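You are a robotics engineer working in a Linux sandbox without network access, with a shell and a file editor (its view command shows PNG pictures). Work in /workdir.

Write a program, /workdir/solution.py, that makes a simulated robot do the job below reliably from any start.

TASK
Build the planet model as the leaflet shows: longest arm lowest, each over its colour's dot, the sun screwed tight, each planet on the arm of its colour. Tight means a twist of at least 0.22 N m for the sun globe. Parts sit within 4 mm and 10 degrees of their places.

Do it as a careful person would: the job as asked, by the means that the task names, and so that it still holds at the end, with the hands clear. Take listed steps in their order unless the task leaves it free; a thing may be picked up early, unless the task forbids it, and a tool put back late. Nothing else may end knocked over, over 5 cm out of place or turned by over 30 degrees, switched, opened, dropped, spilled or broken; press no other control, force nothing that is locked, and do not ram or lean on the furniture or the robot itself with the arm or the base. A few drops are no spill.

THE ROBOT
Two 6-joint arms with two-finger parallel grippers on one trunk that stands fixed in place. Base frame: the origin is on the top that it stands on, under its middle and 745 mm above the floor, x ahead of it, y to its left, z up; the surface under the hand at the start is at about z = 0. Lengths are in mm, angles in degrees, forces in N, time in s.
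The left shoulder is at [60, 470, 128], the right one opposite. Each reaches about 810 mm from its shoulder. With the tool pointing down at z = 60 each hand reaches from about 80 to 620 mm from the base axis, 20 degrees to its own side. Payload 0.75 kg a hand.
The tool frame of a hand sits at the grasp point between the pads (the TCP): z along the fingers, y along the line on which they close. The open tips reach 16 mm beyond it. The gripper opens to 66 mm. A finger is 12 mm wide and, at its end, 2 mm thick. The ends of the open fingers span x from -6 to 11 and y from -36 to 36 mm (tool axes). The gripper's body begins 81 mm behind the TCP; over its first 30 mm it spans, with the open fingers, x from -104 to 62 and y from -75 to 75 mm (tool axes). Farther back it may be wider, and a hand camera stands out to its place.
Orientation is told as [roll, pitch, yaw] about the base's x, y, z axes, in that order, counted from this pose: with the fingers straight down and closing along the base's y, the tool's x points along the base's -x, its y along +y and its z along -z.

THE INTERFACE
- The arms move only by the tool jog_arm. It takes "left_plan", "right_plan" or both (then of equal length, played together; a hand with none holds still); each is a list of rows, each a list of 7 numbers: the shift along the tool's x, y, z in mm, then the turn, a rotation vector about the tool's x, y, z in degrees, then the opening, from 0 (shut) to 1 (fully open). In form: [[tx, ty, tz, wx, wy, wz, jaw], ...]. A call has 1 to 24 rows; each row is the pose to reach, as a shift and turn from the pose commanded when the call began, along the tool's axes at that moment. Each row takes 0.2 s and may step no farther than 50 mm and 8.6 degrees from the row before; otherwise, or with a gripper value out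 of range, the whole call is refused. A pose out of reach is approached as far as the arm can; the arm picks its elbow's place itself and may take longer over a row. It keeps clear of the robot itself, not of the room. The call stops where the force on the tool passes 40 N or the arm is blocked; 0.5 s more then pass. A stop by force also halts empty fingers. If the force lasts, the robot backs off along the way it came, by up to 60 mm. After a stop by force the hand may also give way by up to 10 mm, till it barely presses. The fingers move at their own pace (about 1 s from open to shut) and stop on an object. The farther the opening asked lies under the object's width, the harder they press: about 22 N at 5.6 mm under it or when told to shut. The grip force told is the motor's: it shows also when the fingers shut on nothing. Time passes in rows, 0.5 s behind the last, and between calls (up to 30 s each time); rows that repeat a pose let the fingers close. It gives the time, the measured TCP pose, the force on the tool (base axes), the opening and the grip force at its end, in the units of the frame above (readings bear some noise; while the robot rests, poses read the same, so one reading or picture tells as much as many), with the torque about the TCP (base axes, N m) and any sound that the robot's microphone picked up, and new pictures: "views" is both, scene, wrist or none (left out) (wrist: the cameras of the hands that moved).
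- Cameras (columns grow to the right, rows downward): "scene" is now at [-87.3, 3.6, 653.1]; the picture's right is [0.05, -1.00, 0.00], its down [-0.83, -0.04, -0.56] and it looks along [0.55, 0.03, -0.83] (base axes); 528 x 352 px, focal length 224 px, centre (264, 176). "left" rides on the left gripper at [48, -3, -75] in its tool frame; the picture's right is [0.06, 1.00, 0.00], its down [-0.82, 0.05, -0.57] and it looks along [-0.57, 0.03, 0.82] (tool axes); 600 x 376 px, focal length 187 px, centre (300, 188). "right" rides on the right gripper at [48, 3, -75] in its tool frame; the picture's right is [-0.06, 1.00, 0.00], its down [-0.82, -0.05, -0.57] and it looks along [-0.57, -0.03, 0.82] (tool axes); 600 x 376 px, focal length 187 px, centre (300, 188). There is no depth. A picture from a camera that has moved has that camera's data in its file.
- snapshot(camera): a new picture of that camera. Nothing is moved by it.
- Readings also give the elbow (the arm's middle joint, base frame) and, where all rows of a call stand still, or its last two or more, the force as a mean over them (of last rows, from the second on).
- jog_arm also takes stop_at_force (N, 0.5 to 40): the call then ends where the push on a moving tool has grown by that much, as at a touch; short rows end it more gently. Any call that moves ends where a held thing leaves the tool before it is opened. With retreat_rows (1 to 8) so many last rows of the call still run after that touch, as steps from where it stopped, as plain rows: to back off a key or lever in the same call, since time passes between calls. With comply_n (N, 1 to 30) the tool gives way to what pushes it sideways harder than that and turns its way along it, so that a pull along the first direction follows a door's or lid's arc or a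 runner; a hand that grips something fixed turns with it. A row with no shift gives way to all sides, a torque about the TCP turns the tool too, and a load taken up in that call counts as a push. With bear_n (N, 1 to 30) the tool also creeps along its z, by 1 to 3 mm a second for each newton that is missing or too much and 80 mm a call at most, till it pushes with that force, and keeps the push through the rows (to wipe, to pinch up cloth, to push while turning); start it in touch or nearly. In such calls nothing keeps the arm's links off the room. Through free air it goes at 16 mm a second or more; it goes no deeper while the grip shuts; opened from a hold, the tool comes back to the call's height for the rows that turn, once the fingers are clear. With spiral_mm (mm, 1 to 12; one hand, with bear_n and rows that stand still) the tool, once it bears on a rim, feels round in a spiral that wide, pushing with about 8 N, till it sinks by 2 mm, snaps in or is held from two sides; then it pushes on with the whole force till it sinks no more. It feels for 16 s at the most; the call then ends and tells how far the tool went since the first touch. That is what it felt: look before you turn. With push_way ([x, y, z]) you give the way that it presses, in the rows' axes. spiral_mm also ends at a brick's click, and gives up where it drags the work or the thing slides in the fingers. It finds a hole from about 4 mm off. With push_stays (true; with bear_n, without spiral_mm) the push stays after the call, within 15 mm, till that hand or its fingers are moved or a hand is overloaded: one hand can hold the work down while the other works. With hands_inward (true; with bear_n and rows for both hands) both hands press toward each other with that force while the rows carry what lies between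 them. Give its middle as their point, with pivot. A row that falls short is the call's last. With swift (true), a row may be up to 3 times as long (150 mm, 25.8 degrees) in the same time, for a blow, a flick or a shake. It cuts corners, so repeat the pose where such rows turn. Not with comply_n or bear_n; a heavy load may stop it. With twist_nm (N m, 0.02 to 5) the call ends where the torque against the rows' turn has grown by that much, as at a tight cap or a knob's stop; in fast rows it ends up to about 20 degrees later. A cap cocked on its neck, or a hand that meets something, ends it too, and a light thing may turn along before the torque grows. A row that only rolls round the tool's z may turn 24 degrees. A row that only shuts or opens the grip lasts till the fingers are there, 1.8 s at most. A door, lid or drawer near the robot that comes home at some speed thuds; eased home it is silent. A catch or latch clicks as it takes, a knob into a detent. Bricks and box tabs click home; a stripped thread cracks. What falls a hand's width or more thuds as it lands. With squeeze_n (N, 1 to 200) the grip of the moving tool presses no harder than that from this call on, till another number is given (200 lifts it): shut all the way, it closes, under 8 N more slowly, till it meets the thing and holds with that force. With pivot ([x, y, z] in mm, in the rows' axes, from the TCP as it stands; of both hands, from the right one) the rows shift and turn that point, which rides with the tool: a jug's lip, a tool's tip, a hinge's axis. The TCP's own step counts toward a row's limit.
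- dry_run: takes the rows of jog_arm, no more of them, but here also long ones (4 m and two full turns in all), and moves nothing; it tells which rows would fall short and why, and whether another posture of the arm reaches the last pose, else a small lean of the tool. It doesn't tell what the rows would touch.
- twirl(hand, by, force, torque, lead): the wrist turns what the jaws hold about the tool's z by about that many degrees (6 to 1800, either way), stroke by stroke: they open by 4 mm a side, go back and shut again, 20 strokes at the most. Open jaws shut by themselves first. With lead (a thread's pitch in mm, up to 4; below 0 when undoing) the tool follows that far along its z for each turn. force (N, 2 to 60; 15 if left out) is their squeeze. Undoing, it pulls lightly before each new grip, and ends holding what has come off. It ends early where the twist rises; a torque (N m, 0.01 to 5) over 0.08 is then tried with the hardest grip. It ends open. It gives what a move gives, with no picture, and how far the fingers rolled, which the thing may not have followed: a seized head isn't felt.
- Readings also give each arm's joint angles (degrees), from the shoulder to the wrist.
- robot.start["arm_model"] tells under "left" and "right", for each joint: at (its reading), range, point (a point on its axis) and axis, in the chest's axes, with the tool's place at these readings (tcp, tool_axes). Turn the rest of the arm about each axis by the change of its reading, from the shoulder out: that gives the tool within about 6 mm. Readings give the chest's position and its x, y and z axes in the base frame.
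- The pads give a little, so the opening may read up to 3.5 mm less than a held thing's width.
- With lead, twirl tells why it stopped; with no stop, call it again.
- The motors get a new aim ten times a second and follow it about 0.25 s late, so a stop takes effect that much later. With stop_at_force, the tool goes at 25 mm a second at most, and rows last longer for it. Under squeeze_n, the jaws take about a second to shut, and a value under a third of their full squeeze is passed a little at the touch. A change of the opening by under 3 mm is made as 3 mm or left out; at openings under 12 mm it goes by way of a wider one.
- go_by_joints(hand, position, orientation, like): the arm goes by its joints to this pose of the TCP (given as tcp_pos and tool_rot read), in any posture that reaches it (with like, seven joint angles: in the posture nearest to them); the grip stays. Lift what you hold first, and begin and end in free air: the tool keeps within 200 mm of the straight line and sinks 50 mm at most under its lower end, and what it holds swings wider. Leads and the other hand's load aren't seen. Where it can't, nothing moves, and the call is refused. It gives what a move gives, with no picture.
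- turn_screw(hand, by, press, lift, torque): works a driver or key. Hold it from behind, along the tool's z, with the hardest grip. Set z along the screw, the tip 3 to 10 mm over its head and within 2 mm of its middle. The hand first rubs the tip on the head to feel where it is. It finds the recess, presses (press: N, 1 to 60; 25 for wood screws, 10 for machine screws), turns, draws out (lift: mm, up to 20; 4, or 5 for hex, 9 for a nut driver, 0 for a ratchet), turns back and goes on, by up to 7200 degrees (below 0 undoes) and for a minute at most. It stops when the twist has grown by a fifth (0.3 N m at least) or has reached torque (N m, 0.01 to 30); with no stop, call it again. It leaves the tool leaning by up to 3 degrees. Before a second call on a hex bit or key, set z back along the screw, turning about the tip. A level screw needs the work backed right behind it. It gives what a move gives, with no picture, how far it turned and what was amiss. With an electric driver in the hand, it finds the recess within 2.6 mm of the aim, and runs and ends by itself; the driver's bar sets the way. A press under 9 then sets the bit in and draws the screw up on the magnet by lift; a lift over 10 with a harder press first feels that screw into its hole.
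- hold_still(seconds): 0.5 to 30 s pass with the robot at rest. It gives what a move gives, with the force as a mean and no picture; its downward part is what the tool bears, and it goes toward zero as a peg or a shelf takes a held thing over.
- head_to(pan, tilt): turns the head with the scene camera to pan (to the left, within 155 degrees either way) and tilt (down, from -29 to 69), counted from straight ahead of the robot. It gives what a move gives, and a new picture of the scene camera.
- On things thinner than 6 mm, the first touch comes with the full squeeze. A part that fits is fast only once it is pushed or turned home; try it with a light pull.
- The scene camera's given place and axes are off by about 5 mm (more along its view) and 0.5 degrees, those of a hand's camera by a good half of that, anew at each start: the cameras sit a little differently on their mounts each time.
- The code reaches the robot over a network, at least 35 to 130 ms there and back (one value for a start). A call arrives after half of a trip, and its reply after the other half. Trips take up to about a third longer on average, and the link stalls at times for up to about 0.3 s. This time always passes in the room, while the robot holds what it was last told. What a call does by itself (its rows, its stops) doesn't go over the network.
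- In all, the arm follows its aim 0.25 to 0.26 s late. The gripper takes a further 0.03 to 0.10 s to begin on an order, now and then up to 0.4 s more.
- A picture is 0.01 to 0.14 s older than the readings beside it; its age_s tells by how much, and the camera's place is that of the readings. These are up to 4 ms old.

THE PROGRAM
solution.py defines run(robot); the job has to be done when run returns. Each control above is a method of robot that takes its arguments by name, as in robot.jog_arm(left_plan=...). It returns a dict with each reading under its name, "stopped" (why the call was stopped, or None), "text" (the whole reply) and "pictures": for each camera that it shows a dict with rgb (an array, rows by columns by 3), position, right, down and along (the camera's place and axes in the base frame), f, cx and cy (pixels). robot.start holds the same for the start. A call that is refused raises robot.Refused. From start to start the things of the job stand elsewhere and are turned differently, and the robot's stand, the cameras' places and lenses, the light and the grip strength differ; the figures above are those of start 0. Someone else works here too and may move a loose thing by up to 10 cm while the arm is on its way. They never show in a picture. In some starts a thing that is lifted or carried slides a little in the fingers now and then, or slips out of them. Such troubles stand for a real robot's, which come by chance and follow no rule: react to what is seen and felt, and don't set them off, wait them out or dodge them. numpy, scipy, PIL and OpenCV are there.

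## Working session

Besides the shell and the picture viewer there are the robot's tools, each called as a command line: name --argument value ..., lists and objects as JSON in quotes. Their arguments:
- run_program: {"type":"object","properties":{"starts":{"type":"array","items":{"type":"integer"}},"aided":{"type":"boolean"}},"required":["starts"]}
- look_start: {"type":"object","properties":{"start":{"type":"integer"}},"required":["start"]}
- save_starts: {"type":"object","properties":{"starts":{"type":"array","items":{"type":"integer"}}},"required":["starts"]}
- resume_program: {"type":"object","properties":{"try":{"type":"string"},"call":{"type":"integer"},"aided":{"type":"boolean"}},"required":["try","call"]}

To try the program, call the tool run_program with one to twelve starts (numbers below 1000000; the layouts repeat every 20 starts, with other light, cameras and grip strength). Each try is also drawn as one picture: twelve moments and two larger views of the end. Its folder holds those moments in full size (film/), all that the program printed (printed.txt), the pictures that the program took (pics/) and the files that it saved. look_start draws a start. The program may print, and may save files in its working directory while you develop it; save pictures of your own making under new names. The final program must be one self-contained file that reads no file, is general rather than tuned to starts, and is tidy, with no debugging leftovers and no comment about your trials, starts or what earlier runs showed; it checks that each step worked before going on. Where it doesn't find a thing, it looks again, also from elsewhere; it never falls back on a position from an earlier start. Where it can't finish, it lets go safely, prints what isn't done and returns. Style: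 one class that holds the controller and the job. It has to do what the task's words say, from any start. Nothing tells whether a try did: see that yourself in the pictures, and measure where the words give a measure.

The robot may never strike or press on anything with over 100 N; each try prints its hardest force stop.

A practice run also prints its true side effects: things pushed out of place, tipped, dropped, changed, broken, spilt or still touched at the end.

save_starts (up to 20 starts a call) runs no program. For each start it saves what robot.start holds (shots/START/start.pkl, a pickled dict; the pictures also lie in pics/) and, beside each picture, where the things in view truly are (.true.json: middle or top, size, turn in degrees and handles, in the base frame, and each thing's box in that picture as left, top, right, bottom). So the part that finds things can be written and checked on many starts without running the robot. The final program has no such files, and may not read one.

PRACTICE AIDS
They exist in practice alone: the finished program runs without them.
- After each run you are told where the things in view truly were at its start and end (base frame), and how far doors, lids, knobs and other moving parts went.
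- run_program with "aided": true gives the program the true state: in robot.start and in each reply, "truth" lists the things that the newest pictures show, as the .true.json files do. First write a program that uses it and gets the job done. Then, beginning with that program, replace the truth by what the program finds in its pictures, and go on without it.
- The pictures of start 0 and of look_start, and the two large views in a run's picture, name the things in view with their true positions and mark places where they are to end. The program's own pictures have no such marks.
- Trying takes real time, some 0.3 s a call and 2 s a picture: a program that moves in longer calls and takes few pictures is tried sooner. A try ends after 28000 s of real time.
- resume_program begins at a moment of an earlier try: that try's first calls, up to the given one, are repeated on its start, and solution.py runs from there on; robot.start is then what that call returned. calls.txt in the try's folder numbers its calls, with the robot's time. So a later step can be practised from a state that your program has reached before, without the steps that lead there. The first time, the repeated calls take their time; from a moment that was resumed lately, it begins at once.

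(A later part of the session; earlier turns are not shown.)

```bash
cd /workdir; cat src/50_job.py src/60_mount.py
```

```text
    # ------------------------------------------------------------------ looking around

    def survey(self, hand):
        """Pictures of the hand's side of the table."""
        self.grip(hand, 66)
        side, views = np.sign(SHOULDER[hand][1]), []
        for x, y in ((400, 400), (400, 190), (270, 190), (140, 190), (170, 360), (270, 400)):
            for lean in (0, 15, 30):
                pose = frame([x, side * y, 220], tool_turn(0, lean))
                if self.posture(hand, pose) is not None:
                    views.append(self.travel(hand, pose, look=True))
                    break
        return views

    def take_stock(self, views, parts):
        """Notes where these parts lie, as far as the pictures show them."""
        for view in views:
            self.place_view(view)
        for part in parts:
            pose = self.locate(part, views)
            if pose is not None:
                self.loose[part] = pose
            for view in views:
                view["tones"] = {material: tone for material, tone in view["tones"].items() if material == "brass"}

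    def aimed_at(self, hand, place, direction, slant, distance):
        """A reachable pose from which the hand's camera sees a place between the fingers, or None."""
        for tip in (0, 10, -10, 20, 30):
            for farther in (0, 30, 60):
                turn = tool_turn(direction, slant + tip - 24)
                sight = UP * np.cos(np.radians(slant + tip)) - heading(direction) * np.sin(np.radians(slant + tip))
                pose = frame(place + sight * (distance + farther) - turn @ self.mount[hand][:3, 3], turn)
                if self.room(hand, pose, self.obstacles()) > 20 and self.permitted(hand, pose, 66):
                    return pose
        return None

    def look_at(self, hand, place, turns=(45, -45), slant=28, distance=175):
        """Pictures of a place from several sides; after each failure, from other ones."""
        outward, views = azimuth(place - SHOULDER[hand]) + (0, 15, -15, 30, -30)[self.failures % 5], []
        for turn in turns:
            for share in (1, 0.6, 0.2, 1.6, 2.4, 3.2):
                pose = self.aimed_at(hand, place, outward + turn * share, slant, distance + 4 * self.failures)
                if pose is None:
                    continue
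                if all(norm((pose @ self.mount[hand] - view["pose"])[:3, 3]) > 50 for view in views):
                    views.append(self.travel(hand, pose, look=True))
                    break
        return views

    @staticmethod
    def nearest_hands(place):
        return sorted(SHOULDER, key=lambda hand: norm(place[:2] - SHOULDER[hand][:2]))

    def use(self, hand):
        """Clears the way for a hand by parking the other one."""
        other = next(name for name in SHOULDER if name != hand)
        if abs(self.tool(other)[1, 3]) < 400 or self.tool(other)[2, 3] < 250:
            self.park(other)
        return hand

    def search_for(self, part):
        """Looks for a part that isn't where it was, on its own side of the table and then on the other."""
        for hand in sorted(SHOULDER, key=lambda hand: hand != HANDS[part[0]]):
            wanted = [other for other in PARTS if other == part or HANDS[other[0]] == hand]
            self.take_stock(self.survey(self.use(hand)), [other for other in wanted if other not in self.mounted])
            if part in self.loose:
                return
        raise Trouble(f"{name_of(part)} is nowhere to be seen")

    def find_base(self):
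        """Rough pose of the base, from the head's camera."""
        for pan, pitch in ((0, 56), (20, 62), (-20, 62), (0, 69), (0, 45)):
            self.reading = {**self.reading, **self.robot.head_to(pan=pan, tilt=pitch)}
            base = self.search_base(self.view("scene"), [310, 20], 230)
            if base is not None:
                self.base = base
                return
        raise Trouble("the base is nowhere to be seen")

    def fit_base(self, view, guess):
        """The base's pose near a guess, by what shows of its dots, and the share of their outlines that was found."""
        hand, parts = view["camera"], dict(self.mounted)
        if hand in self.held:
            parts[self.held[hand][0]] = inv(guess) @ view["tool"] @ self.held[hand][1]
        screens = [solid for part, pose in parts.items() for solid in screens_of(part, pose)]
        level = frame(guess[:3, 3] * [1, 1, 0], [0, 0, azimuth(guess[:3, 0])])
        return self.fit([view], screens + solids_of(BASE), level, [4, 4, 1.5, 0.3, 0.3, 3], (6, 4, 2.5, 1.5, 1.5))

    def update_base(self, view, needed=True):
        """Measures the base in a hand's picture; returns how far it was from where it was thought to be."""
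        pose, support = self.fit_base(view, self.base)
        if support < 0.45:
            rough = self.search_base(view, self.base[:3, 3], 140)
            if rough is not None:
                pose, support = max((pose, support + 0.1), self.fit_base(view, rough), key=lambda fit: fit[1])
        self.note("base", support, pose[:3, 3], azimuth(pose[:3, 0]), tilt(pose))
        if support < 0.45 and not needed:
            return 0.0
        if support < 0.4:
            self.lost_base = True
            raise Trouble("the base's dots don't show")
        moved, self.base, self.lost_base = norm(pose[:2, 3] - self.base[:2, 3]), pose, False
        return moved

    def look_at_base(self, hand):
        for turn in (0, 50, -50):
            try:
                for view in self.look_at(hand, self.base[:3, 3] + UP * DISC_TOP, [turn], 20, 250):
                    self.update_base(view)
                    return view
            except Trouble:
                self.park(hand)
                self.find_base()
        raise Trouble("the base can't be measured")

    # ------------------------------------------------------------------ taking and putting down

    def close_on(self, hand, part, pose, tool, width):
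        """Moves in from just before a grip, closes the fingers and checks that they hold the part."""
        self.glide(hand, backed(tool, 22), 12)
        self.settle(hand, backed(tool, 22), (0, 0, 12), 0.7, 3.0, 2.0, 3)
        self.glide(hand, tool, 6, rest=1)
        short = (inv(self.tool(hand)) @ tool)[2, 3]
        if short < 4:
            self.settle(hand, tool, (0, 0, 12), 0.5, 0.8, 1.5, 3)
            short = (inv(self.tool(hand)) @ tool)[2, 3]
        self.note("at grip", (inv(self.tool(hand)) @ tool)[:3, 3])
        self.failed_grips.append((part, tool))
        if short > 2.5:
            raise Trouble(f"the fingers can't get down to {name_of(part)}")
        grip = inv(self.tool(hand)) @ pose
        reached = self.grip(hand, 0)
        self.note("gripped", part, reached, width, self.reading[hand + "_grasp_force"])
        if not (2 * GLOBES[part[1]] if part[0] == "globe" else width) - 4.0 < reached < width + 4.5:
            raise Trouble(f"the fingers missed {name_of(part)}")
        self.failed_grips.pop()
        self.held[hand], self.unseen = (part, frame([0, -grip[1, 3], 0]) @ grip if part[0] == "globe" else grip), 0

    def pick(self, hand, part, views, tool, width, opening):
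        """Takes a loose part and lifts it."""
        before = self.loose[part]
        self.travel(hand, backed(tool, 45))
        views = views + [self.look(hand)]
        near, support = self.fit(views[-1:], solids_of(part), before, [3, 3, 1, 2, 2, 2], (5, 3, 2))
        if support < 0.25 or norm(near[:3, 3] - before[:3, 3]) > 6:
            raise Trouble(f"{name_of(part)} is no longer where it was")
        solids, turning = (solids_of(part), (1.5, 1.5, 1.5)) if part[0] == "arm" else (solids_of(part)[:-1], FIXED)
        pose = self.fit(views + views[-1:], solids, before, [2, 2, 2, *turning], (2, 1.5))[0]
        self.note("pick", part, before[:3, 3], near[:3, 3], pose[:3, 3], support, tilt(pose))
        self.loose[part] = pose
        self.grip(hand, opening)
        self.close_on(hand, part, pose, pose @ inv(before) @ tool, width)
        on_post = norm(pose[:2, 3] - self.base[:2, 3]) < 8
        self.glide(hand, raised(self.tool(hand), max(16, (POST_TOP + 10 - pose[2, 3]) * on_post)), 4)
        self.follow(hand, self.swing(hand, self.joints(hand), self.above(hand, self.joints(hand), 40)), rest=1)
        self.see_held(hand, self.look(hand))

    def see_arm(self, view, part, pose):
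        """A held arm's pose near a guess, or as it may have slid from there, and the share of its outline found."""
        solids, spread, reaches = solids_of(part), [2, 1, 2, 0.7, 4, 1.5], (3, 2, 1.5, 1.2)
        fits = [self.fit([view], solids, pose, spread, reaches, view["tool"])]
        if fits[0][1] < 0.53:
            pivot = view["tool"] @ frame([0, 0, 13])
            for (x, z), slip in product(((0, 0), (-3.5, 0), (3.5, 0), (0, 3.5)), (0, -9, 9, -20, 20, -33, 33)):
                slid = pivot @ frame([x, 0, z], [0, slip, 0]) @ inv(pivot) @ pose
                fits.append(self.fit([view], solids, slid, spread, (4, *reaches), view["tool"]))
        return max(fits, key=lambda fit: max(fit[1] + 0.22, 0.55) if fit is fits[0] else fit[1])

    def see_ball(self, view, part, pose):
        """A held globe's place near a guess and the share of its outline found; its distance stays unless it slid."""
        sight = pointed(pose, unit(pose[:3, 3] - view["pose"][:3, 3]))
        body = [("shaded grey" if skin == "grey" else skin, *shape) for skin, *shape in solids_of(part)[:-1]]
        turning = (4, 4, 4) if part[1] == "yellow" else FIXED
        found, support = self.fit([view], body, pose, [2, 2, 0.03, *turning], (3, 2, 1.5), sight)
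        if support < 0.45 or norm(found[:3, 3] - pose[:3, 3]) > 0.7:
            slid = self.fit([view], body, pose, [4, 4, 2, *turning], (12, 8, 5, 3, 1.5, 1.5), sight)
            return slid if slid[1] > support - 0.02 else (found, support)
        return found, support

    def see_foot(self, view, part, pose):
        """A held globe's pose, turned to suit its peg or neck in the picture; None if that doesn't show."""
        solids, best = screens_of(part, np.eye(4))[:-1] + solids_of(part)[-1:], (None, 0.3)
        for searched in (False, True):
            if searched:
                axis, clear = self.search_peg([view], part[1], pose[:3, 3], pose[:3, 2], -np.inf)
                pose = pointed(pose, axis) if clear > 1 else pose
            found = self.fit([view], solids, pose, [*FIXED, 6, 6, 6], (4, 2, 1.5, 1.2))
            best = max(best, found, key=lambda fit: fit[1])
            if best[1] > 0.42:
                break
        self.note("foot", searched, best[1])
        return best[0]

    def see_held(self, hand, view):
        """Measures how the hand holds its part; returns how far the part has turned in the fingers."""
        part, before = self.held[hand]
        if self.opening(hand) < 4:
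            raise Trouble(f"{name_of(part)} has slipped out of the fingers")
        pose, support = (self.see_arm if part[0] == "arm" else self.see_ball)(view, part, view["tool"] @ before)
        if support < 0.25:
            pose = None
        elif part[0] == "globe":
            pose = self.see_foot(view, part, pose)
        self.unseen = self.unseen + 1 if pose is None else 0
        grip = before if pose is None else inv(view["tool"]) @ pose
        self.note("held", part, grip[:3, 3], grip[:3, 2], azimuth(grip[:3, 0]), support, self.opening(hand), self.unseen)
        self.held[hand] = (part, grip)
        return norm(rotvec(inv(before) @ grip))

    def check_held(self, hand, view, allowed):
        """Measures the held part and objects if it doesn't show or has turned by more than is allowed."""
        if self.see_held(hand, view) > allowed or self.unseen > 1:
            raise Trouble(f"{name_of(self.held[hand][0])} has moved in the fingers")

    def unhold(self, hand):
        """Notes that the hand's part, if it has one, stays where it is now."""
        if hand in self.held:
            part, grip = self.held.pop(hand)
            if part == BASE:
                self.base, self.lost_base = self.tool(hand) @ grip, True
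            else:
                self.loose[part] = self.tool(hand) @ grip

    def let_go(self, hand, spare=10):
        """Opens the fingers a little and draws the hand back along them."""
        self.unhold(hand)
        self.grip(hand, self.opening(hand) + spare)
        for distance in (40, 25, 12):
            if self.posture(hand, backed(self.tool(hand), distance), 1.0) is not None:
                self.glide(hand, backed(self.tool(hand), distance), 7)
                break

    def put_down(self, hand):
        """Lays the held part on a free place of the table."""
        part, grip = self.held[hand]
        if part[0] == "globe" and self.unseen > 1 and self.foot_shows(part[1], grip[:3, 2]):
            # a foot that ought to show, and doesn't, is behind its ball
            grip = pointed(grip, unit(self.mount[hand][:3, 3] - grip[:3, 3]))
            self.held[hand] = (part, grip)
        poses = (self.resting(hand, part, grip, self.opening(hand), useful) for useful in (True, False))
        pose = next((pose for pose in poses if pose is not None), None)
        if pose is None:
            raise Trouble(f"there is no place to put {name_of(part)} down")
        tool = pose @ inv(grip)
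        self.see_held(hand, self.travel(hand, raised(tool, 45), look=True))
        grip = self.held[hand][1]
        tool = raised(tool, lowest(part, pose) - lowest(part, tool @ grip))
        self.glide(hand, raised(tool, 9), 8, rest=1)
        for level in (1.5, -7):
            self.glide(hand, raised(tool, level), 2, rest=1)
            if self.tool(hand)[2, 3] - tool[2, 3] > level + 1.8:
                break
        self.note("put down", part, (self.tool(hand) @ grip)[:3, 3], tilt(self.tool(hand) @ grip))
        self.glide(hand, raised(self.tool(hand), 0.3), 2)
        self.let_go(hand, 12)

    def move_base(self):
        """Carries the base to a place where both hands can work on it."""
        for hand in self.nearest_hands(self.base[:3, 3]):
            if hand in self.held:
                continue
            self.grip(self.use(hand), 66)
            self.look_at_base(hand)
            for stand, (tool, width, opening) in product(self.good_stands(), self.picks(hand, BASE, True)):
                change, grip = inv(self.base) @ stand, inv(tool) @ self.base
                way = [raised(self.base @ frame(change[:3, 3] * share, rotvec(change) * share) @ inv(grip), 30)
                       for share in np.linspace(0, 1, 7)]
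                angles = [self.posture(hand, pose, 4.0) for pose in way + [backed(stand @ inv(grip), 40)]]
                if all(each is not None for each in angles) and abs(np.diff(angles, axis=0)).max() < 60:
                    return self.carry_base(hand, tool, width, opening, way)
        raise Trouble("the base is out of reach")

    def carry_base(self, hand, tool, width, opening, way):
        """Takes the base, lifts it clear of the table, follows a way of tool poses and sets it down."""
        before = self.base
        self.travel(hand, backed(tool, 45))
        if self.update_base(self.look(hand)) > 8:
            raise Trouble("the base has been moved")
        self.grip(hand, opening)
        self.close_on(hand, BASE, self.base, self.base @ inv(before) @ tool, width)
        grip = self.held[hand][1]
        self.follow(hand, np.linspace(self.joints(hand), self.needed_posture(hand, way[0]), 6)[1:], rest=2)
        more = np.clip(16 - (self.tool(hand) @ grip)[2, 3], 0, 20)
        path = [self.above(hand, self.needed_posture(hand, pose), more) for pose in way]
        self.follow(hand, np.linspace(self.joints(hand), path[0], 4)[1:])
        self.note("base lifted", more, (self.tool(hand) @ grip)[:3, 3])
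        self.follow(hand, np.vstack([np.linspace(start, end, 5)[1:] for start, end in zip(path, path[1:])]), rest=2)
        self.note("base carried", (self.tool(hand) @ grip)[:3, 3])
        self.follow(hand, np.linspace(path[-1], self.needed_posture(hand, raised(way[-1], -30), 0.0), 8)[1:], rest=2)
        self.tight = False
        self.let_go(hand, 16)
        self.grip(hand, 66)
        self.look_at_base(hand)
        self.leeway = np.clip(self.overreach(self.base).max() + 5, 24, self.leeway + 10)

    # ------------------------------------------------------------------ mounting

    def hub_at(self, hand, height):
        """The tool's pose with the held arm's hub on the post's axis at this height."""
        part, grip = self.held[hand]
        return self.base @ frame(UP * height, [0, 0, DOTS[part[1]][0]]) @ inv(grip)

    def held_pose(self, hand):
        """The held part's pose in the base's frame."""
        return inv(self.base) @ self.tool(hand) @ self.held[hand][1]

    def aim_at_post(self, hand):
        """Measures the base and the held arm in one picture; returns how far the base had moved."""
        view = self.look(hand)
        moved = self.update_base(view)
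        self.check_held(hand, view, 9 if self.held_pose(hand)[2, 3] < POST_TOP else 45)
        self.note("aim", self.held_pose(hand)[:3, 3], rotvec(inv(self.seat_of(self.held[hand][0])) @ self.held_pose(hand)))
        return moved

    def mount_arm(self, hand):
        """Threads the held arm onto the post and takes it down to its seat."""
        part = self.held[hand][0]
        seat = self.seat_of(part)[2, 3]
        self.travel(hand, self.hub_at(hand, POST_TOP + 16))
        if self.aim_at_post(hand) > 10:
            raise Trouble("the base has been moved")
        for _ in range(6):
            hub = self.held[hand][1][:3, 3]
            if self.held_pose(hand)[2, 3] > POST_TOP:
                self.glide(hand, self.hub_at(hand, POST_TOP + 4), 4)
                self.settle(hand, self.hub_at(hand, POST_TOP + 4), hub, 0.5, tries=16)
                self.sink(hand, self.held_pose(hand)[2, 3] - HEX_TOP - 10, hub, 2.0)
                self.aim_at_post(hand)
            self.settle(hand, self.hub_at(hand, HEX_TOP + 7), hub, 0.3, turn=0.7, tries=24)
            self.note("settled", self.held_pose(hand)[:3, 3])
            depth = max(seat + 1, HEX_TOP - 6)
            self.sink(hand, self.held_pose(hand)[2, 3] - depth, hub, 1.5)
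            self.aim_at_post(hand)
            if self.held_pose(hand)[2, 3] < HEX_TOP - 2.5:
                break
            self.sink(hand, self.held_pose(hand)[2, 3] - HEX_TOP - 7, hub, 2.0)
            self.aim_at_post(hand)
        else:
            raise Trouble(f"{name_of(part)} doesn't go onto the post")
        line = frame(self.held_pose(hand)[:3, 3] * [1, 1, 0])
        for push in (0, 2, 5):
            self.glide(hand, self.base @ line @ inv(self.base) @ self.hub_at(hand, seat - push), 4, rest=1)
            self.note("down", self.held_pose(hand)[:3, 3] - [0, 0, seat], self.reading[hand + "_force"])
            if self.held_pose(hand)[2, 3] > seat - push + 1.5 and self.held_pose(hand)[2, 3] < seat + 2.5:
                break
        if self.held_pose(hand)[2, 3] > seat + (7 if seat < DISC_TOP + 1 else 3):
            raise Trouble(f"{name_of(part)} sticks on the post")
        self.glide(hand, self.tool(hand), 2)
        self.let_go(hand)
        pose, support = self.fit([self.look(hand)], solids_of(part), self.base @ self.seat_of(part), [1, 1, 3, 1, 1, 3])
        self.note("mounted", part, (inv(self.base @ self.seat_of(part)) @ pose)[:3, 3], rotvec(inv(self.base @ self.seat_of(part)) @ pose), support)
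        if support < 0.33 or not self.in_seat(part, pose):
            raise Trouble(f"{name_of(part)} isn't seated")
        self.mark_mounted(part)

    def mark_mounted(self, part):
        self.mounted[part] = self.seat_of(part)
        del self.loose[part]
```

```bash
cd /workdir; cat src/70_globes.py src/80_main.py; cat tmp/ed.py; cat g.sh; cat tmp/sol_main.py; cat dev/build.py
```

```text
    def socket_of(self, part):
        """The mouth that takes a globe's foot, as a pose in the room, and the solids round it in that pose's frame."""
        arm = ("arm", "grey" if part == SUN else part[1])
        reach, height = ARMS[arm[1]]
        mouth = UP * (POST_TOP - self.seat_of(arm)[2, 3]) if part == SUN else np.array([reach, 0, height])
        solids = solids_of(arm)[5:7] if part == SUN else solids_of(arm)[:3]
        solids = [(material, corners - mouth, 0) for material, corners, _ in solids]
        return self.base @ self.seat_of(arm) @ frame(mouth), solids

    def see_socket(self, view, socket, spread):
        """Corrects the pose of the mouth that the held globe is meant for, across the line of sight."""
        part, grip = self.held[view["camera"]]
        solids = screens_of(part, inv(socket) @ view["tool"] @ grip) + self.socket_of(part)[1]
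        sight = pointed(socket, unit(socket[:3, 3] - view["pose"][:3, 3]))
        reaches = (2 * spread + 1, 3, 2, 1.5, 1.2)
        found, support = self.fit([view], solids, socket, [spread, spread, 0.01, *FIXED], reaches, sight)
        self.note("socket", support, (found[:3, 3] - socket[:3, 3]) @ view["tool"][:3, :3])
        if support > 0.3:
            return found
        if self.update_base(view) > 4:
            raise Trouble("the base has been moved")
        return socket

    def insert_globe(self, hand):
        """Brings the held globe's foot into its mouth; returns the mouth's pose.

        The camera tells least about the foot's distance. Where the foot is blocked, its height tells that.
        """
        part, grip = self.held[hand]
        turn = self.mounting(hand, part, grip, self.opening(hand))[:3, :3]

        def foot():
            return apply(self.held[hand][1], foot_of(part[1]))

        def foot_at(place):
            return frame(place - turn @ foot_of(part[1]), turn) @ inv(self.held[hand][1])

        self.hover(hand, foot_at(self.socket_of(part)[0][:3, 3]), 50)
        view = self.look(hand)
        self.update_base(view, needed=False)
        self.check_held(hand, view, 12)
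        socket = self.see_socket(view, self.socket_of(part)[0], 3.0)
        self.glide(hand, foot_at(socket[:3, 3] + UP * 14), 10)
        depths = np.linspace(-4, 4, 81)
        belief = np.zeros_like(depths)
        for offset in np.vstack([np.zeros((4, 3)), circle(0.9, 0, 4), circle(1.8, 0, 5)]):
            self.glide(hand, foot_at(socket[:3, 3] + UP * 6), 4, rest=1)
            view = self.look(hand)
            self.check_held(hand, view, 12)
            socket = self.see_socket(view, socket, 1.5)
            errors = depths[:, None] * unit(socket[:3, 3] - view["pose"][:3, 3])
            best = np.argmax(belief - 0.5 * (depths / 1.2) ** 2)
            aim = socket[:3, 3] - errors[best] + offset
            self.settle(hand, foot_at(aim + UP * 4.5), foot(), 0.25, tries=20)
            self.sink(hand, apply(self.tool(hand), foot())[2] - aim[2] + 6, foot(), 1.5)
            view = self.look(hand)
            socket = self.see_socket(view, socket, 1.0)
            globe = self.see_ball(view, part, view["tool"] @ self.held[hand][1])[0]
            misses = apply(globe, foot_of(part[1])) - socket[:3, 3] + errors
            ahead = unit(errors[-1] * [1, 1, 0])  # log
            self.note("try", depths[best], 0, misses[40] @ ahead, misses[40] @ np.cross(UP, ahead), misses[40, 2], (apply(self.tool(hand), foot()) - aim)[2])
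            if misses[best, 2] < -2.8:
                return frame(-errors[best]) @ socket
            aside = norm(misses[:, :2], axis=1)
            rests = -np.clip((1.05 - aside) / 0.8, 0, 1)
            likely = np.exp(-0.5 * ((misses[:, 2] - rests) / 0.4) ** 2) * soft(aside - 0.4, 0.2)
            belief = 0.7 * belief + np.log(likely + 0.01)
            self.sink(hand, -6, foot(), 2.0)
        raise Trouble(f"{name_of(part)} doesn't go into its place")

    def mount_globe(self, hand):
        """Sets the held sun on the stud, or the held planet into its cup, and checks that it stays there."""
        part = self.held[hand][0]
        socket = self.insert_globe(hand)
        foot = apply(self.held[hand][1], foot_of(part[1]))
        for _ in range(0 if part == SUN else 3):
            rest = apply(self.tool(hand), foot)[2] - socket[2, 3] + PEG_LENGTH
            self.note("rest", rest, self.reading[hand + "_force"])
            if rest < 2.5:
                break
            self.sink(hand, rest + 1, foot, 1.5)
        self.let_go(hand)
        seat = frame(socket[:3, 3] + UP * (GLOBES[part[1]] + (8 if part == SUN else 1)))
        pose, support = self.fit([self.look(hand)], solids_of(part)[:-1], seat, [1, 1, 4, *FIXED], (8, 5, 3, 2, 1.5))
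        self.note("mounted", part, pose[:3, 3] - seat[:3, 3], support)
        if support < 0.35 or norm(pose[:3, 3] - seat[:3, 3]) > (6 if part == SUN else 3.5):
            raise Trouble(f"{name_of(part)} isn't seated")
        self.mark_mounted(part)

    # ------------------------------------------------------------------ screwing the sun on

    def roll(self, hand, angle, **options):
        """Turns the wrist alone, clockwise as seen from above; returns the twist that it then holds."""
        steps = np.linspace(0, angle, int(abs(angle) / 7.5) + 2)[1:]
        self.send(hand, [self.command[hand] + np.eye(6)[5] * step for step in steps], **options)
        return self.reading[hand + "_ft_torque"][2]

    def straddle_sun(self, hand):
        """Puts the open fingers round the sun with the wrist wound back; returns how far the sun is above its seat."""
        def wound_back(centre):
            return frame(centre + UP * 7, tool_turn(azimuth(centre - SHOULDER[hand]) + STROKE / 2, 0))

        self.grip(hand, 64, squeeze_n=200)
        if norm(self.tool(hand)[:3, 3] - self.base[:3, 3] - UP * self.mounted[SUN][2, 3]) > 22:
            self.hover(hand, wound_back(apply(self.base, self.mounted[SUN][:3, 3])), 48)
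            if self.update_base(self.look(hand)) > 5:
                raise Trouble("the base has been moved")
            self.glide(hand, wound_back(apply(self.base, self.mounted[SUN][:3, 3] + UP * 4)), 6)
        self.roll(hand, -STROKE / 2 - self.joints(hand)[5])
        view = self.look(hand)
        self.update_base(view)
        guess = self.base @ raised(self.mounted[SUN], 2.5)
        pose, support = self.fit([view], solids_of(SUN)[:1], guess, [1, 1, 4, *FIXED], (7, 4, 2, 1.5))
        self.note("sun", (inv(self.base) @ pose)[:3, 3], support)
        if support < 0.4:
            del self.mounted[SUN]
            raise Trouble("the sun isn't on the stud")
        self.settle(hand, wound_back(pose[:3, 3]), (0, 0, 7), 0.6, 1.5, 1.0, 4)
        return (inv(self.base) @ pose)[2, 3] - self.mounted[SUN][2, 3]

    def screw_sun(self, hand):
        """Runs the sun down its thread with a light grip that would slip, then tightens it."""
        gap, stiff, idle = np.inf, False, []
        for _ in range(16):
            before, gap = gap, self.straddle_sun(hand)
            if stiff and gap > 2.5:
                # stiff so far above its seat, the sun is cocked on its thread: undo it by a stroke
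                self.roll(hand, STROKE)
                self.grip(hand, 0)
                self.roll(hand, -STROKE)
                gap, stiff = np.inf, False
            elif stiff or gap > before - 0.3:
                stiff = False
                if self.tighten(hand, np.clip(np.median(idle or [0.08]), 0.03, 0.15)) and self.straddle_sun(hand) < 2.5:
                    self.tight = True
                    return self.let_go(hand)
            else:
                self.grip(hand, 0, squeeze_n=7)
                try:
                    idle += [self.roll(hand, STROKE / 2, twist_nm=0.1) for _ in range(2)]
                except Trouble:
                    stiff = True
        raise Trouble("the sun doesn't get tight")

    def tighten(self, hand, idle):
        """Turns the sun in small steps, bearing down so that the base stays; returns whether it reached its twist.

        `idle` is what the wrist's torque reads while the sun runs freely.
        """
        self.grip(hand, 0)
        self.sink(hand, 8, step=2.0)
        twists, turned, loaded = [0.0], 0.0, 0.0
        while turned < STROKE and loaded < 36 and np.mean(twists[-2:]) < TWIST:
            step = np.clip((TWIST - twists[-1]) * 20, 1.5, 7)
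            twists.append(self.roll(hand, step) - idle)
            turned, loaded = turned + step, loaded + step * (twists[-1] > 0.12)
        self.note("tighten", idle, turned, np.array(twists))
        self.roll(hand, -1.5)
        self.sink(hand, -0.5)
        return np.mean(twists[-2:]) > TWIST - 0.05

    # ------------------------------------------------------------------ the job

    def get_ready(self):
        """Calibrates both hands so that they agree on the base's place, and finds everything on the table."""
        self.base = frame([310, 20, 0])
        for hand in SHOULDER:
            self.take_command(hand)
        for hand in SHOULDER:
            self.park(hand)
        self.find_base()
        surveys, places = {}, {}
        for hand in SHOULDER:
            surveys[hand] = self.survey(hand)
            self.calibrate(hand, self.find_fingertips(surveys[hand]))
            places[hand] = self.base[:2, 3].copy()
            self.park(hand)
        if norm(places["left"] - places["right"]) < 30:
            self.base[:2, 3] = (places["left"] + places["right"]) / 2
            for hand in SHOULDER:
                self.errors[hand][6:8] += self.base[:2, 3] - places[hand]
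        for kind, hand in HANDS.items():
            views = surveys.pop(hand)
            self.take_stock(views, [part for part in PARTS if part[0] == kind])
            board = self.find_arm_board() if kind == "arm" else self.find_globe_board(views)
            if board is not None:
                self.boards[kind] = board
        self.ready = True

    def fetch(self, part, make_room=True):
        """Looks closely at a loose part and takes it, with its usual hand if it can; else takes what is in its way."""
        place, spheres = self.loose[part][:3, 3], placed(part, self.loose[part])
        hands = [hand for hand in SHOULDER if norm(spheres[:, :2] - SHOULDER[hand][:2], axis=1).min() < 660]
        for seen, hand in enumerate(sorted(hands, key=lambda hand: hand != HANDS[part[0]])):
            self.grip(self.use(hand), 66)
            views = self.look_at(hand, np.minimum(place, [np.inf, np.inf, 60]), distance=175 + max(0, place[2] - 60))
            pose = self.locate(part, views, place) if views else None
            if pose is None and seen:
                break
            if pose is None:
                del self.loose[part]
                raise Trouble(f"{name_of(part)} isn't where it was")
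            self.loose[part] = pose
            if self.in_seat(part, pose):
                return self.mark_mounted(part)
            plan = self.plan_pick(hand, part, True) or self.plan_pick(hand, part, False)
            if plan:
                return self.pick(hand, part, views, *plan)
        gaps = {other: self.gap(placed(other, pose), spheres) for other, pose in self.loose.items()}
        neighbours = sorted((other for other in gaps if other != part and gaps[other] < 50), key=gaps.get)
        if not (make_room and neighbours):
            raise Trouble(f"there is no way to take {name_of(part)}")
        return self.fetch(neighbours[self.failures % len(neighbours)], False)

    def well_held(self, hand):
        """Whether the held part can be mounted from its present grip."""
        (part, grip), width = self.held[hand], self.opening(hand)
        if part[0] == "arm":
            fit = norm(grip[:2, 3]) < 12 and grip[2, 2] < -0.85
        else:
            fit = self.foot_shows(part[1], grip[:3, 2]) and (part[1] != "yellow" or width > 2 * RING_RADIUS - 8)
        return fit and self.unseen < 2 and self.mounting(hand, part, grip, width) is not None

    def advance(self, part):
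        """One step toward having a part mounted."""
        if not self.ready:
            return self.get_ready()
        hand, handy = next(iter(self.held), None), self.overreach(self.base).max() <= self.leeway
        if hand and (not self.carries(part) or (handy and not self.lost_base and not self.well_held(hand))):
            return self.put_down(self.use(hand))
        if self.lost_base:
            return self.look_at_base(self.use(hand or self.nearest_hands(self.base[:3, 3])[0]))
        if part in self.mounted:
            return self.screw_sun(self.use(self.nearest_hands(self.base[:3, 3] - [0, 35, 0])[0]))
        if not handy:
            return self.move_base()
        if hand is None:
            return self.fetch(part) if part in self.loose else self.search_for(part)
        return (self.mount_arm if part[0] == "arm" else self.mount_globe)(self.use(hand))

    def recover(self):
        """After a trouble: gets both hands into free air and finds out what they hold."""
        for hand in SHOULDER:
            if hand in self.held and self.held[hand][0] == BASE:
                self.sink(hand, (self.tool(hand) @ self.held[hand][1])[2, 3], step=3.0)
                self.unhold(hand)
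            if self.opening(hand) < 4:
                self.unhold(hand)
            if hand not in self.held and self.jaw[hand] == 0:
                self.grip(hand, self.opening(hand) + 10, squeeze_n=200)
            height = self.tool(hand)[2, 3]
            if height < 180:
                clear = self.above(hand, self.joints(hand), max(160 - height, 30))
                self.glide(hand, self.true_pose(hand, clear), 8, rest=1)
                self.take_command(hand)
            if hand in self.held:
                self.see_held(hand, self.look(hand))

    def done(self, part):
        return part in self.mounted and (part != SUN or self.tight)

    def attempt(self, step, *arguments):
        """Recovers from the last trouble, if there was one, and does a step; returns whether that went well."""
        try:
            if self.trouble:
                self.recover()
            self.trouble = None
            step(*arguments)
        except (Trouble, self.robot.Refused, np.linalg.LinAlgError) as trouble:
            self.trouble, self.failures = trouble, self.failures + 1
            self.note("TROUBLE", trouble)
        self.checkpoint(None)
        return self.trouble is None

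    def install(self, part):
        """Works on a part until it is mounted, or gives up after too many troubles; returns whether it is done."""
        self.failures = 0
        for _ in range(30):
            if self.done(part) or self.failures > 10:
                break
            self.attempt(self.advance, part)
        if not self.done(part):
            print(f"Gave up on {name_of(part)}: {self.trouble or 'no grip serves to mount it'}")
        return self.done(part)

    def review(self):
        """Looks the model over from three sides and takes globes that aren't in their places off the list."""
        if self.lost_base:
            self.look_at_base(self.use("right"))
        views = self.look_at(self.use("right"), self.base[:3, 3] + UP * HEX_TOP, (0, 50, -50), 25, 260)
        supports = {part: [] for part in self.mounted if part[0] == "globe"}
        for view in views:
            self.update_base(view)
            for part in supports:
                seat = self.base @ self.mounted[part]
                pose, support = self.fit([view], solids_of(part)[:-1], seat, [1, 1, 1, *FIXED], (4, 2, 1.5))
                supports[part].append(support * (norm(pose[:3, 3] - seat[:3, 3]) < 5))
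        self.note("review", {part[1]: np.round(values, 2).tolist() for part, values in supports.items()})
        for part, values in supports.items():
            if len(values) > 1 and max(values) < 0.15:
                del self.mounted[part]
                self.tight &= part != SUN

    def stand_clear(self):
        """Lays down what a hand still holds and takes both hands away."""
        for hand in list(self.held):
            self.put_down(hand)
        for hand in SHOULDER:
            self.park(hand)

    def build(self):
        """Does the whole job and tells what is left undone."""
        for _ in range(2):
            if not all(self.install(part) for part in PARTS if part not in PLANETS):
                break
            for part in PLANETS:
                self.install(part)
            if self.attempt(self.review) and all(map(self.done, PARTS)):
                break
        for _ in range(4):
            if self.attempt(self.stand_clear):
                break
        left = [name_of(part) for part in PARTS if not self.done(part)]
        print("Not done: " + ", ".join(left) if left else "The planet model is built.")
def sub(f,a,b,n=1):
    f=[x for x in __import__('glob').glob('/workdir/src/*.py') if x.split('/')[-1].startswith(str(f))][0]
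    s=open(f).read(); assert s.count(a)>=1,(f,a); open(f,'w').write(s.replace(a,b,n))
def method(name,new):
    """replace a method (or delete with '')"""
    import glob,re
    for f in sorted(glob.glob('/workdir/src/*.py')):
        s=open(f).read(); m=re.search(r'(    @staticmethod\n)?    def %s\('%name,s)
        if m:
            e=re.compile(r'\n(    @staticmethod|    def |    # ---)').search(s,m.end()); j=e.start()+1 if e else len(s)
            new=new.strip('\n'); open(f,'w').write(s[:m.start()]+(new+('\n\n' if e else '\n') if new else '')+s[j:]); return
    raise KeyError(name)
#!/bin/bash
# g.sh run from to [exclude] [width]
awk -v a=$2 -v b=$3 '{c=substr($1,3)+0; if(c>=a&&c<=b) print}' /workdir/runs/$1/log.txt | grep -vE "located|STATE|${4:-zzzz}" | sed -E "s/ t[0-9]+ w[0-9]+\]/]/; s/[(),']//g; s/np.float64//g; s/ +/ /g; s/\[ /[/g; s/ \]/]/g" | cut -c1-${5:-140}
import sys; sys.path.insert(0,'/workdir/dev')
import devkit; ns,_=devkit.load(); globals().update(ns)
def run(robot):
    c=devkit.dev(PlanetModelBuilder)(robot)
    devkit.guarded(c,c.build)
"""assemble the self-contained solution from src/, without the logging"""
import glob,ast,re
code=''.join(open(f).read() for f in sorted(glob.glob('/workdir/src/*.py')))
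drop=set()
for n in ast.walk(ast.parse(code)):
    if isinstance(n,ast.FunctionDef) and n.name in('note','checkpoint'): drop|=set(range(n.lineno-1,n.end_lineno+1))
    if isinstance(n,ast.Expr) and isinstance(n.value,ast.Call) and getattr(n.value.func,'attr','') in('note','checkpoint'): drop|=set(range(n.lineno,n.end_lineno+1))
code='\n'.join(l for i,l in enumerate(code.split('\n'),1) if i not in drop and not l.endswith('# log'))
code=re.sub(r'([^\n])\n(    # -----)',r'\1\n\n\2',code)
code=code.rstrip()+'\n\n\ndef run(robot):\n    PlanetModelBuilder(robot).build()\n'
tree=ast.parse(code); open('/workdir/tmp/final.py','w').write(code)
# unused names
for f in ast.walk(tree):
    if isinstance(f,ast.FunctionDef):
        st={n.id for n in ast.walk(f) if isinstance(n,ast.Name) and isinstance(n.ctx,ast.Store)}|{a.arg for a in f.args.args}; ld={n.id for n in ast.walk(f) if isinstance(n,ast.Name) and isinstance(n.ctx,ast.Load)}
        if st-ld-{'_'}: print('unused in',f.name,st-ld-{'_'})
        if len(re.findall(r'\b'+f.name+r'\b',code))<2 and f.name!='__init__': print('unused def',f.name)
for n in set(re.findall(r'\b[A-Z][A-Z_]+\b',code)):
    if len(re.findall(r'\b'+n+r'\b',code))<2 and 'cv2.'+n not in code: print('unused const',n)
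print(len(code.split('\n')),'lines; longest',max(map(len,code.split('\n'))),'over 130:',sum(len(l)>130 for l in code.split('\n')))
```

```bash
cd /workdir; cat dev/devkit.py; cat dev/lib.py; cat tmp/t6.py; cat tmp/d5.py; cat tmp/d17.py; ls runs/039_start23 | head -20; nproc; free -g
```

```text
"""development harness: logs, saves views and state"""
import re,sys,glob,pickle,time,os
import numpy as np
np.set_printoptions(precision=2,suppress=True,linewidth=220)
def load(src='/workdir/src'):
    code=''.join(open(f).read() for f in sorted(glob.glob(src+'/*.py')))
    ns={}; exec(compile(code,'built','exec'),ns); return ns,code
class Spy:
    def __init__(s,robot): s._r=robot; s.start=robot.start; s.Refused=robot.Refused; s.n=0
    def __getattr__(s,k):
        f=getattr(s._r,k)
        def g(**a):
            r=f(**a); s.n+=1
            print(s.n,k,' / '.join(l for l in r['text'].split('\n') if not re.match(r'(t|left_[\w ]+|right_[\w ]+|chest \w+|head pan, tilt):',l)),file=open('texts.txt','a'))
            return r
        return g
def find_state(r):
    me=np.r_[r['t'],r['left_joint angles'],r['right_joint angles']]; best=(1e9,None)
    for f in sorted(glob.glob('/workdir/runs/*/states.txt')):
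        for l in open(f):
            w=l.split(); d=abs(np.array(w[1:],float)-me).sum()
            if d<=best[0]: best=(d,f.replace('states.txt',f'state_{w[0]}.pkl'))
    print('resumed',best); return best[1]
def dev(Base):
    class Dev(Base):
        def __init__(s,robot,state=None):
            s.logf=open('log.txt','a'); s.nview=0; os.makedirs('v',exist_ok=True); s.t0=time.time()
            robot=Spy(robot)
            if state is None and robot.start['t']>0: state=find_state(robot.start)
            if state is None: super().__init__(robot)
            else:
                d=pickle.load(open(state,'rb')); robot.n=d.pop('_n'); s.failures=0; s.__dict__.update(d); s.robot=robot; s.reading={**s.reading,**robot.start}
        def note(s,*w):
            print(f"[c{s.robot.n} v{s.nview} t{s.reading.get('t',0):.0f} w{time.time()-s.t0:.0f}]",*[round(float(x),2) if isinstance(x,(float,np.floating)) else x for x in w],file=s.logf,flush=True)
        def view(s,c):
            v=super().view(c); s.nview+=1; v['n']=s.nview
            pickle.dump({**v,'image':v['image'].astype('u1'),'truth':s.reading.get('truth'),'call':s.robot.n},open(f'v/{s.nview:03d}.pkl','wb'))
            return v
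        def send(s,hand,commands,look=False,**o):
            q0,c0=s.joints(hand),s.command[hand]
            r=super().send(hand,commands,look,**o)
            pickle.dump(dict(hand=hand,q0=q0,c0=c0,cmds=np.array(commands),q1=s.joints(hand),held=s.held.get(hand,[None])[0],by=sys._getframe(2).f_code.co_name,up=sys._getframe(3).f_code.co_name,n=s.robot.n,force=s.reading[hand+'_force'],torque=s.reading[hand+'_ft_torque']),open('moves.pkl','ab'))
            return r
        def save(s,name):
            d={k:v for k,v in s.__dict__.items() if k not in('robot','logf','t0')}; d['_n']=s.robot.n; d['trouble']=d['trouble'] and str(d['trouble'])
            pickle.dump(d,open(f'state_{name}.pkl','wb')); s.note('STATE',name)
            print(name,s.reading['t'],*s.reading['left_joint angles'],*s.reading['right_joint angles'],file=open('states.txt','a'))
        def checkpoint(s,part): s.save(f"{s.robot.n}")
        def truth(s,name,r=None):
            for t in (r or s.reading).get('truth') or []:
                if t['name'].startswith(name): return t
    return Dev

def guarded(c,f):
    import traceback
    try: f()
    except Exception as e:
        c.note('END',repr(e)); print(traceback.format_exc(),file=open('tb.txt','w'))

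def at_call(Base,robot,run,call,trouble=None):
    """controller for a moment of a try that has no state of its own"""
    fs=[f for f in glob.glob(f'/workdir/runs/{run}/state_*.pkl') if int(f.split('_')[-1][:-4])<=call]
    c=dev(Base)(robot,max(fs,key=lambda f:int(f.split('_')[-1][:-4]))); f=open(f'/workdir/runs/{run}/moves.pkl','rb')
    while 1:
        try: m=pickle.load(f)
        except EOFError: break
        if c.robot.n<m['n']<=call: c.command[m['hand']]=m['cmds'][-1]
    c.robot.n=call; c.trouble=trouble
    return c

def auto(Base,robot):
    """find the try and call that this resume starts from; take over a trouble logged at that call"""
    r=robot.start; best=(1e9,)
    for d in sorted(glob.glob('/workdir/runs/0[3-9]*')+glob.glob('/workdir/runs/1*')):
        if not(os.path.exists(d+'/calls.txt') and os.path.exists(d+'/moves.pkl')): continue
        ns=[int(w[0]) for w in map(str.split,open(d+'/calls.txt')) if w and w[0].isdigit() and abs(float(w[1])-r['t'])<0.11]
        if not ns: continue
        f=open(d+'/moves.pkl','rb')
        while 1:
            try: m=pickle.load(f)
            except EOFError: break
            if abs(m['n']-ns[-1])<6:
                e=abs(np.delete(r[m['hand']+'_joint angles'],2)-m['q1']).sum()
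                if e<=best[0]: best=(e,d.split('/')[-1],ns[-1])
    _,run,call=best; print(best)
    tr=[l.split('TROUBLE')[1] for l in open(f'/workdir/runs/{run}/log.txt') if l.startswith(f'[c{call} ') and 'TROUBLE' in l]
    return at_call(Base,robot,run,call,tr[0] if tr else None)
import sys,pickle,glob,json
sys.path.insert(0,'/workdir/dev')
import devkit,cv2,numpy as np
ns,_=devkit.load(); globals().update(ns)
def loadv(run,n):
    v=pickle.load(open(f'/workdir/runs/{run}/v/{n:03d}.pkl','rb')); v['image']=v['image'].astype(np.float32); return v
def ctl(state=None):
    c=PlanetModelBuilder.__new__(PlanetModelBuilder)
    c.failures=0
    if state: c.__dict__.update(pickle.load(open(state,'rb')))
    return c
def show(v,pts=None,box=None,sc=6,gam=.7,rot180=True,pad=15,cols=None):
    """zoomed crop with pixel points drawn"""
    im=v['image']; H,W=im.shape[:2]
    if box is None:
        P=np.vstack(pts); P=P[np.isfinite(P).all(1)]; box=[max(0,int(P[:,0].min())-pad),max(0,int(P[:,1].min())-pad),min(W,int(P[:,0].max())+pad),min(H,int(P[:,1].max())+pad)]
    c=(255*(np.clip(im[box[1]:box[3],box[0]:box[2],::-1],0,255)/255)**gam).astype('u1')
    c=cv2.resize(c,None,fx=sc,fy=sc,interpolation=cv2.INTER_CUBIC)
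    cols=cols or [(0,255,0),(0,0,255),(255,0,255),(255,255,0),(0,255,255)]
    for i,P in enumerate(pts or []):
        for p in np.reshape(P,(-1,2)):
            if np.isfinite(p).all() and abs(p).max()<5000: cv2.circle(c,tuple(np.round(((p-box[:2]+.5)*sc-.5)*16).astype(int).tolist()),16,cols[i%len(cols)],-1,cv2.LINE_AA,4)
    return np.ascontiguousarray(c[::-1,::-1]) if rot180 and v['camera']!='scene' else c
def tile(ims,out,cols=3,maxw=1800):
    H=max(i.shape[0] for i in ims);W=max(i.shape[1] for i in ims)
    ims=[cv2.copyMakeBorder(i,0,H-i.shape[0],0,W-i.shape[1],0) for i in ims]
    while len(ims)%cols: ims.append(np.zeros_like(ims[0]))
    m=np.vstack([np.hstack(ims[i:i+cols]) for i in range(0,len(ims),cols)])
    if m.shape[1]>maxw: m=cv2.resize(m,None,fx=maxw/m.shape[1],fy=maxw/m.shape[1],interpolation=cv2.INTER_AREA)
    cv2.imwrite(out,m)
# replays every step of a recorded try with recorded joints and pictures, to shake out exceptions
import sys; sys.path.insert(0,'/workdir/tmp')
from d5 import *
import pickle,re,traceback
run=sys.argv[1]; D=f'/workdir/runs/{run}/'
M=[]; f=open(D+'moves.pkl','rb')
while 1:
    try: M.append(pickle.load(f))
    except EOFError: break
S=sorted(int(f.split('_')[-1][:-4]) for f in glob.glob(D+'state_*'))
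G={int(m[1]):float(m[2]) for m in re.finditer(r"\[c(\d+) .*gripped \(.*\) ([\d.]+)",open(D+'log.txt').read())}
class End(BaseException): pass
class R:
    class Refused(Exception): pass
    def dry_run(**k): return {'text':''}
    def head_to(**k): return {}
class P(PlanetModelBuilder):
    def joints(s,h): return s.q[h] if h in s.q else super().joints(h)
    def take_command(s,h): pass
    def view(s,c):
        s.nview+=1; v=loadv(run,s.nview); return v
    look=view
    def send(s,hand,commands,look=False,**o):
        m=next(s.it,None)
        if m is None or m['hand']!=hand: raise End
        s.dev=max(s.dev,abs(np.array(commands[-1])-m['cmds'][-1]).max())
        s.q[hand]=m['q1']; s.command[hand]=m['cmds'][-1]; s.reading[hand+'_ft_torque']=m['torque']
        if m['n'] in G: s.reading[hand+'_gripper_width']=G[m['n']]
        elif s.jaw[hand]>0: s.reading[hand+'_gripper_width']=66*s.jaw[hand]
        return s.view(hand) if look else None
out=[]
for a,b in zip(S,S[1:]+[99999]):
    if len(sys.argv)>2 and not any(int(x.split('-')[0])<=a<=int(x.split('-')[1]) for x in sys.argv[2:]): continue
    c=P.__new__(P); c.__dict__.update(pickle.load(open(D+f'state_{a}.pkl','rb'))); c.robot=R; c.q={}; c.dev=0; c.it=iter([m for m in M if a<m['n']<=b])
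    part=next((p for p in PARTS if not c.done(p)),None)
    try: r=c.attempt(c.advance,part) if part else c.build()
    except End: r='end'
    except Exception: r='EXC'; print(a,traceback.format_exc()[-400:])
    out.append(f"{a}:{r}{'' if r else ' '+str(c.trouble)}:{c.dev:.1f}")
print(*out)
import sys; sys.path.insert(0,'/workdir/dev')
from lib import *
def edges(c,v,part,P):
    g,b=[np.zeros((0,2))],[np.zeros((0,2))]
    for m,p,nn in c.outline(v,solids_of(part),P):
        px=c.project(v,apply(P,p)); off,sure,sh=c.find_edges(v,m,px,nn,1.2); k=(sure>.3)&(abs(off)<1); g.append(px[k]); b.append(px[sh&~k])
    return np.vstack(g),np.vstack(b)
def state(run,call,after=True):
    S=sorted((int(f.split('_')[-1][:-4]),f) for f in glob.glob(f'/workdir/runs/{run}/state_*'))
    return ctl(next(f for n,f in S if n>=call) if after else [f for n,f in S if n<=call][-1])
if __name__=='__main__':
    run='035_start8'; c=state(run,290); part=('arm','blue'); P=c.loose[part]; ims=[]
    for n in (74,79,80):
        v=loadv(run,n); e=edges(c,v,part,P); print(len(e[0]),len(e[1])); ims.append(show(v,e,sc=4))
    tile(ims,'tmp/m1.png',3)
import sys; sys.path.insert(0,'/workdir/tmp')
from d5 import *
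def moves(run):
    M=[]; f=open(f'/workdir/runs/{run}/moves.pkl','rb')
    while 1:
        try: M.append(pickle.load(f))
        except EOFError: return M
if __name__=='__main__':
  for a in sys.argv[1:]:
    run,lo,hi=a.split(':'); c=state(run,int(lo)); print(run)
    for m in moves(run):
        if int(lo)<=m['n']<=int(hi):
            T=c.true_pose(m['hand'],m['q1']); C=c.true_pose(m['hand'],m['cmds'][-1])
            print(m['n'],m['hand'][0],m['by'],m['up'],len(m['cmds']),'at',T[:3,3].round(1),'lead',(C-T)[:3,3].round(0),'F',m['force'],'q',m['q1'].round())
calls.txt
film.png
log.txt
moves.pkl
printed.txt
solution.py
state_100.pkl
state_125.pkl
state_148.pkl
state_165.pkl
state_186.pkl
state_208.pkl
state_226.pkl
state_240.pkl
state_242.pkl
state_263.pkl
state_308.pkl
state_321.pkl
state_347.pkl
state_362.pkl
2
               total        used        free      shared  buff/cache   available
Mem:               3           0           2           0           0           3
Swap:              0           0           0
```

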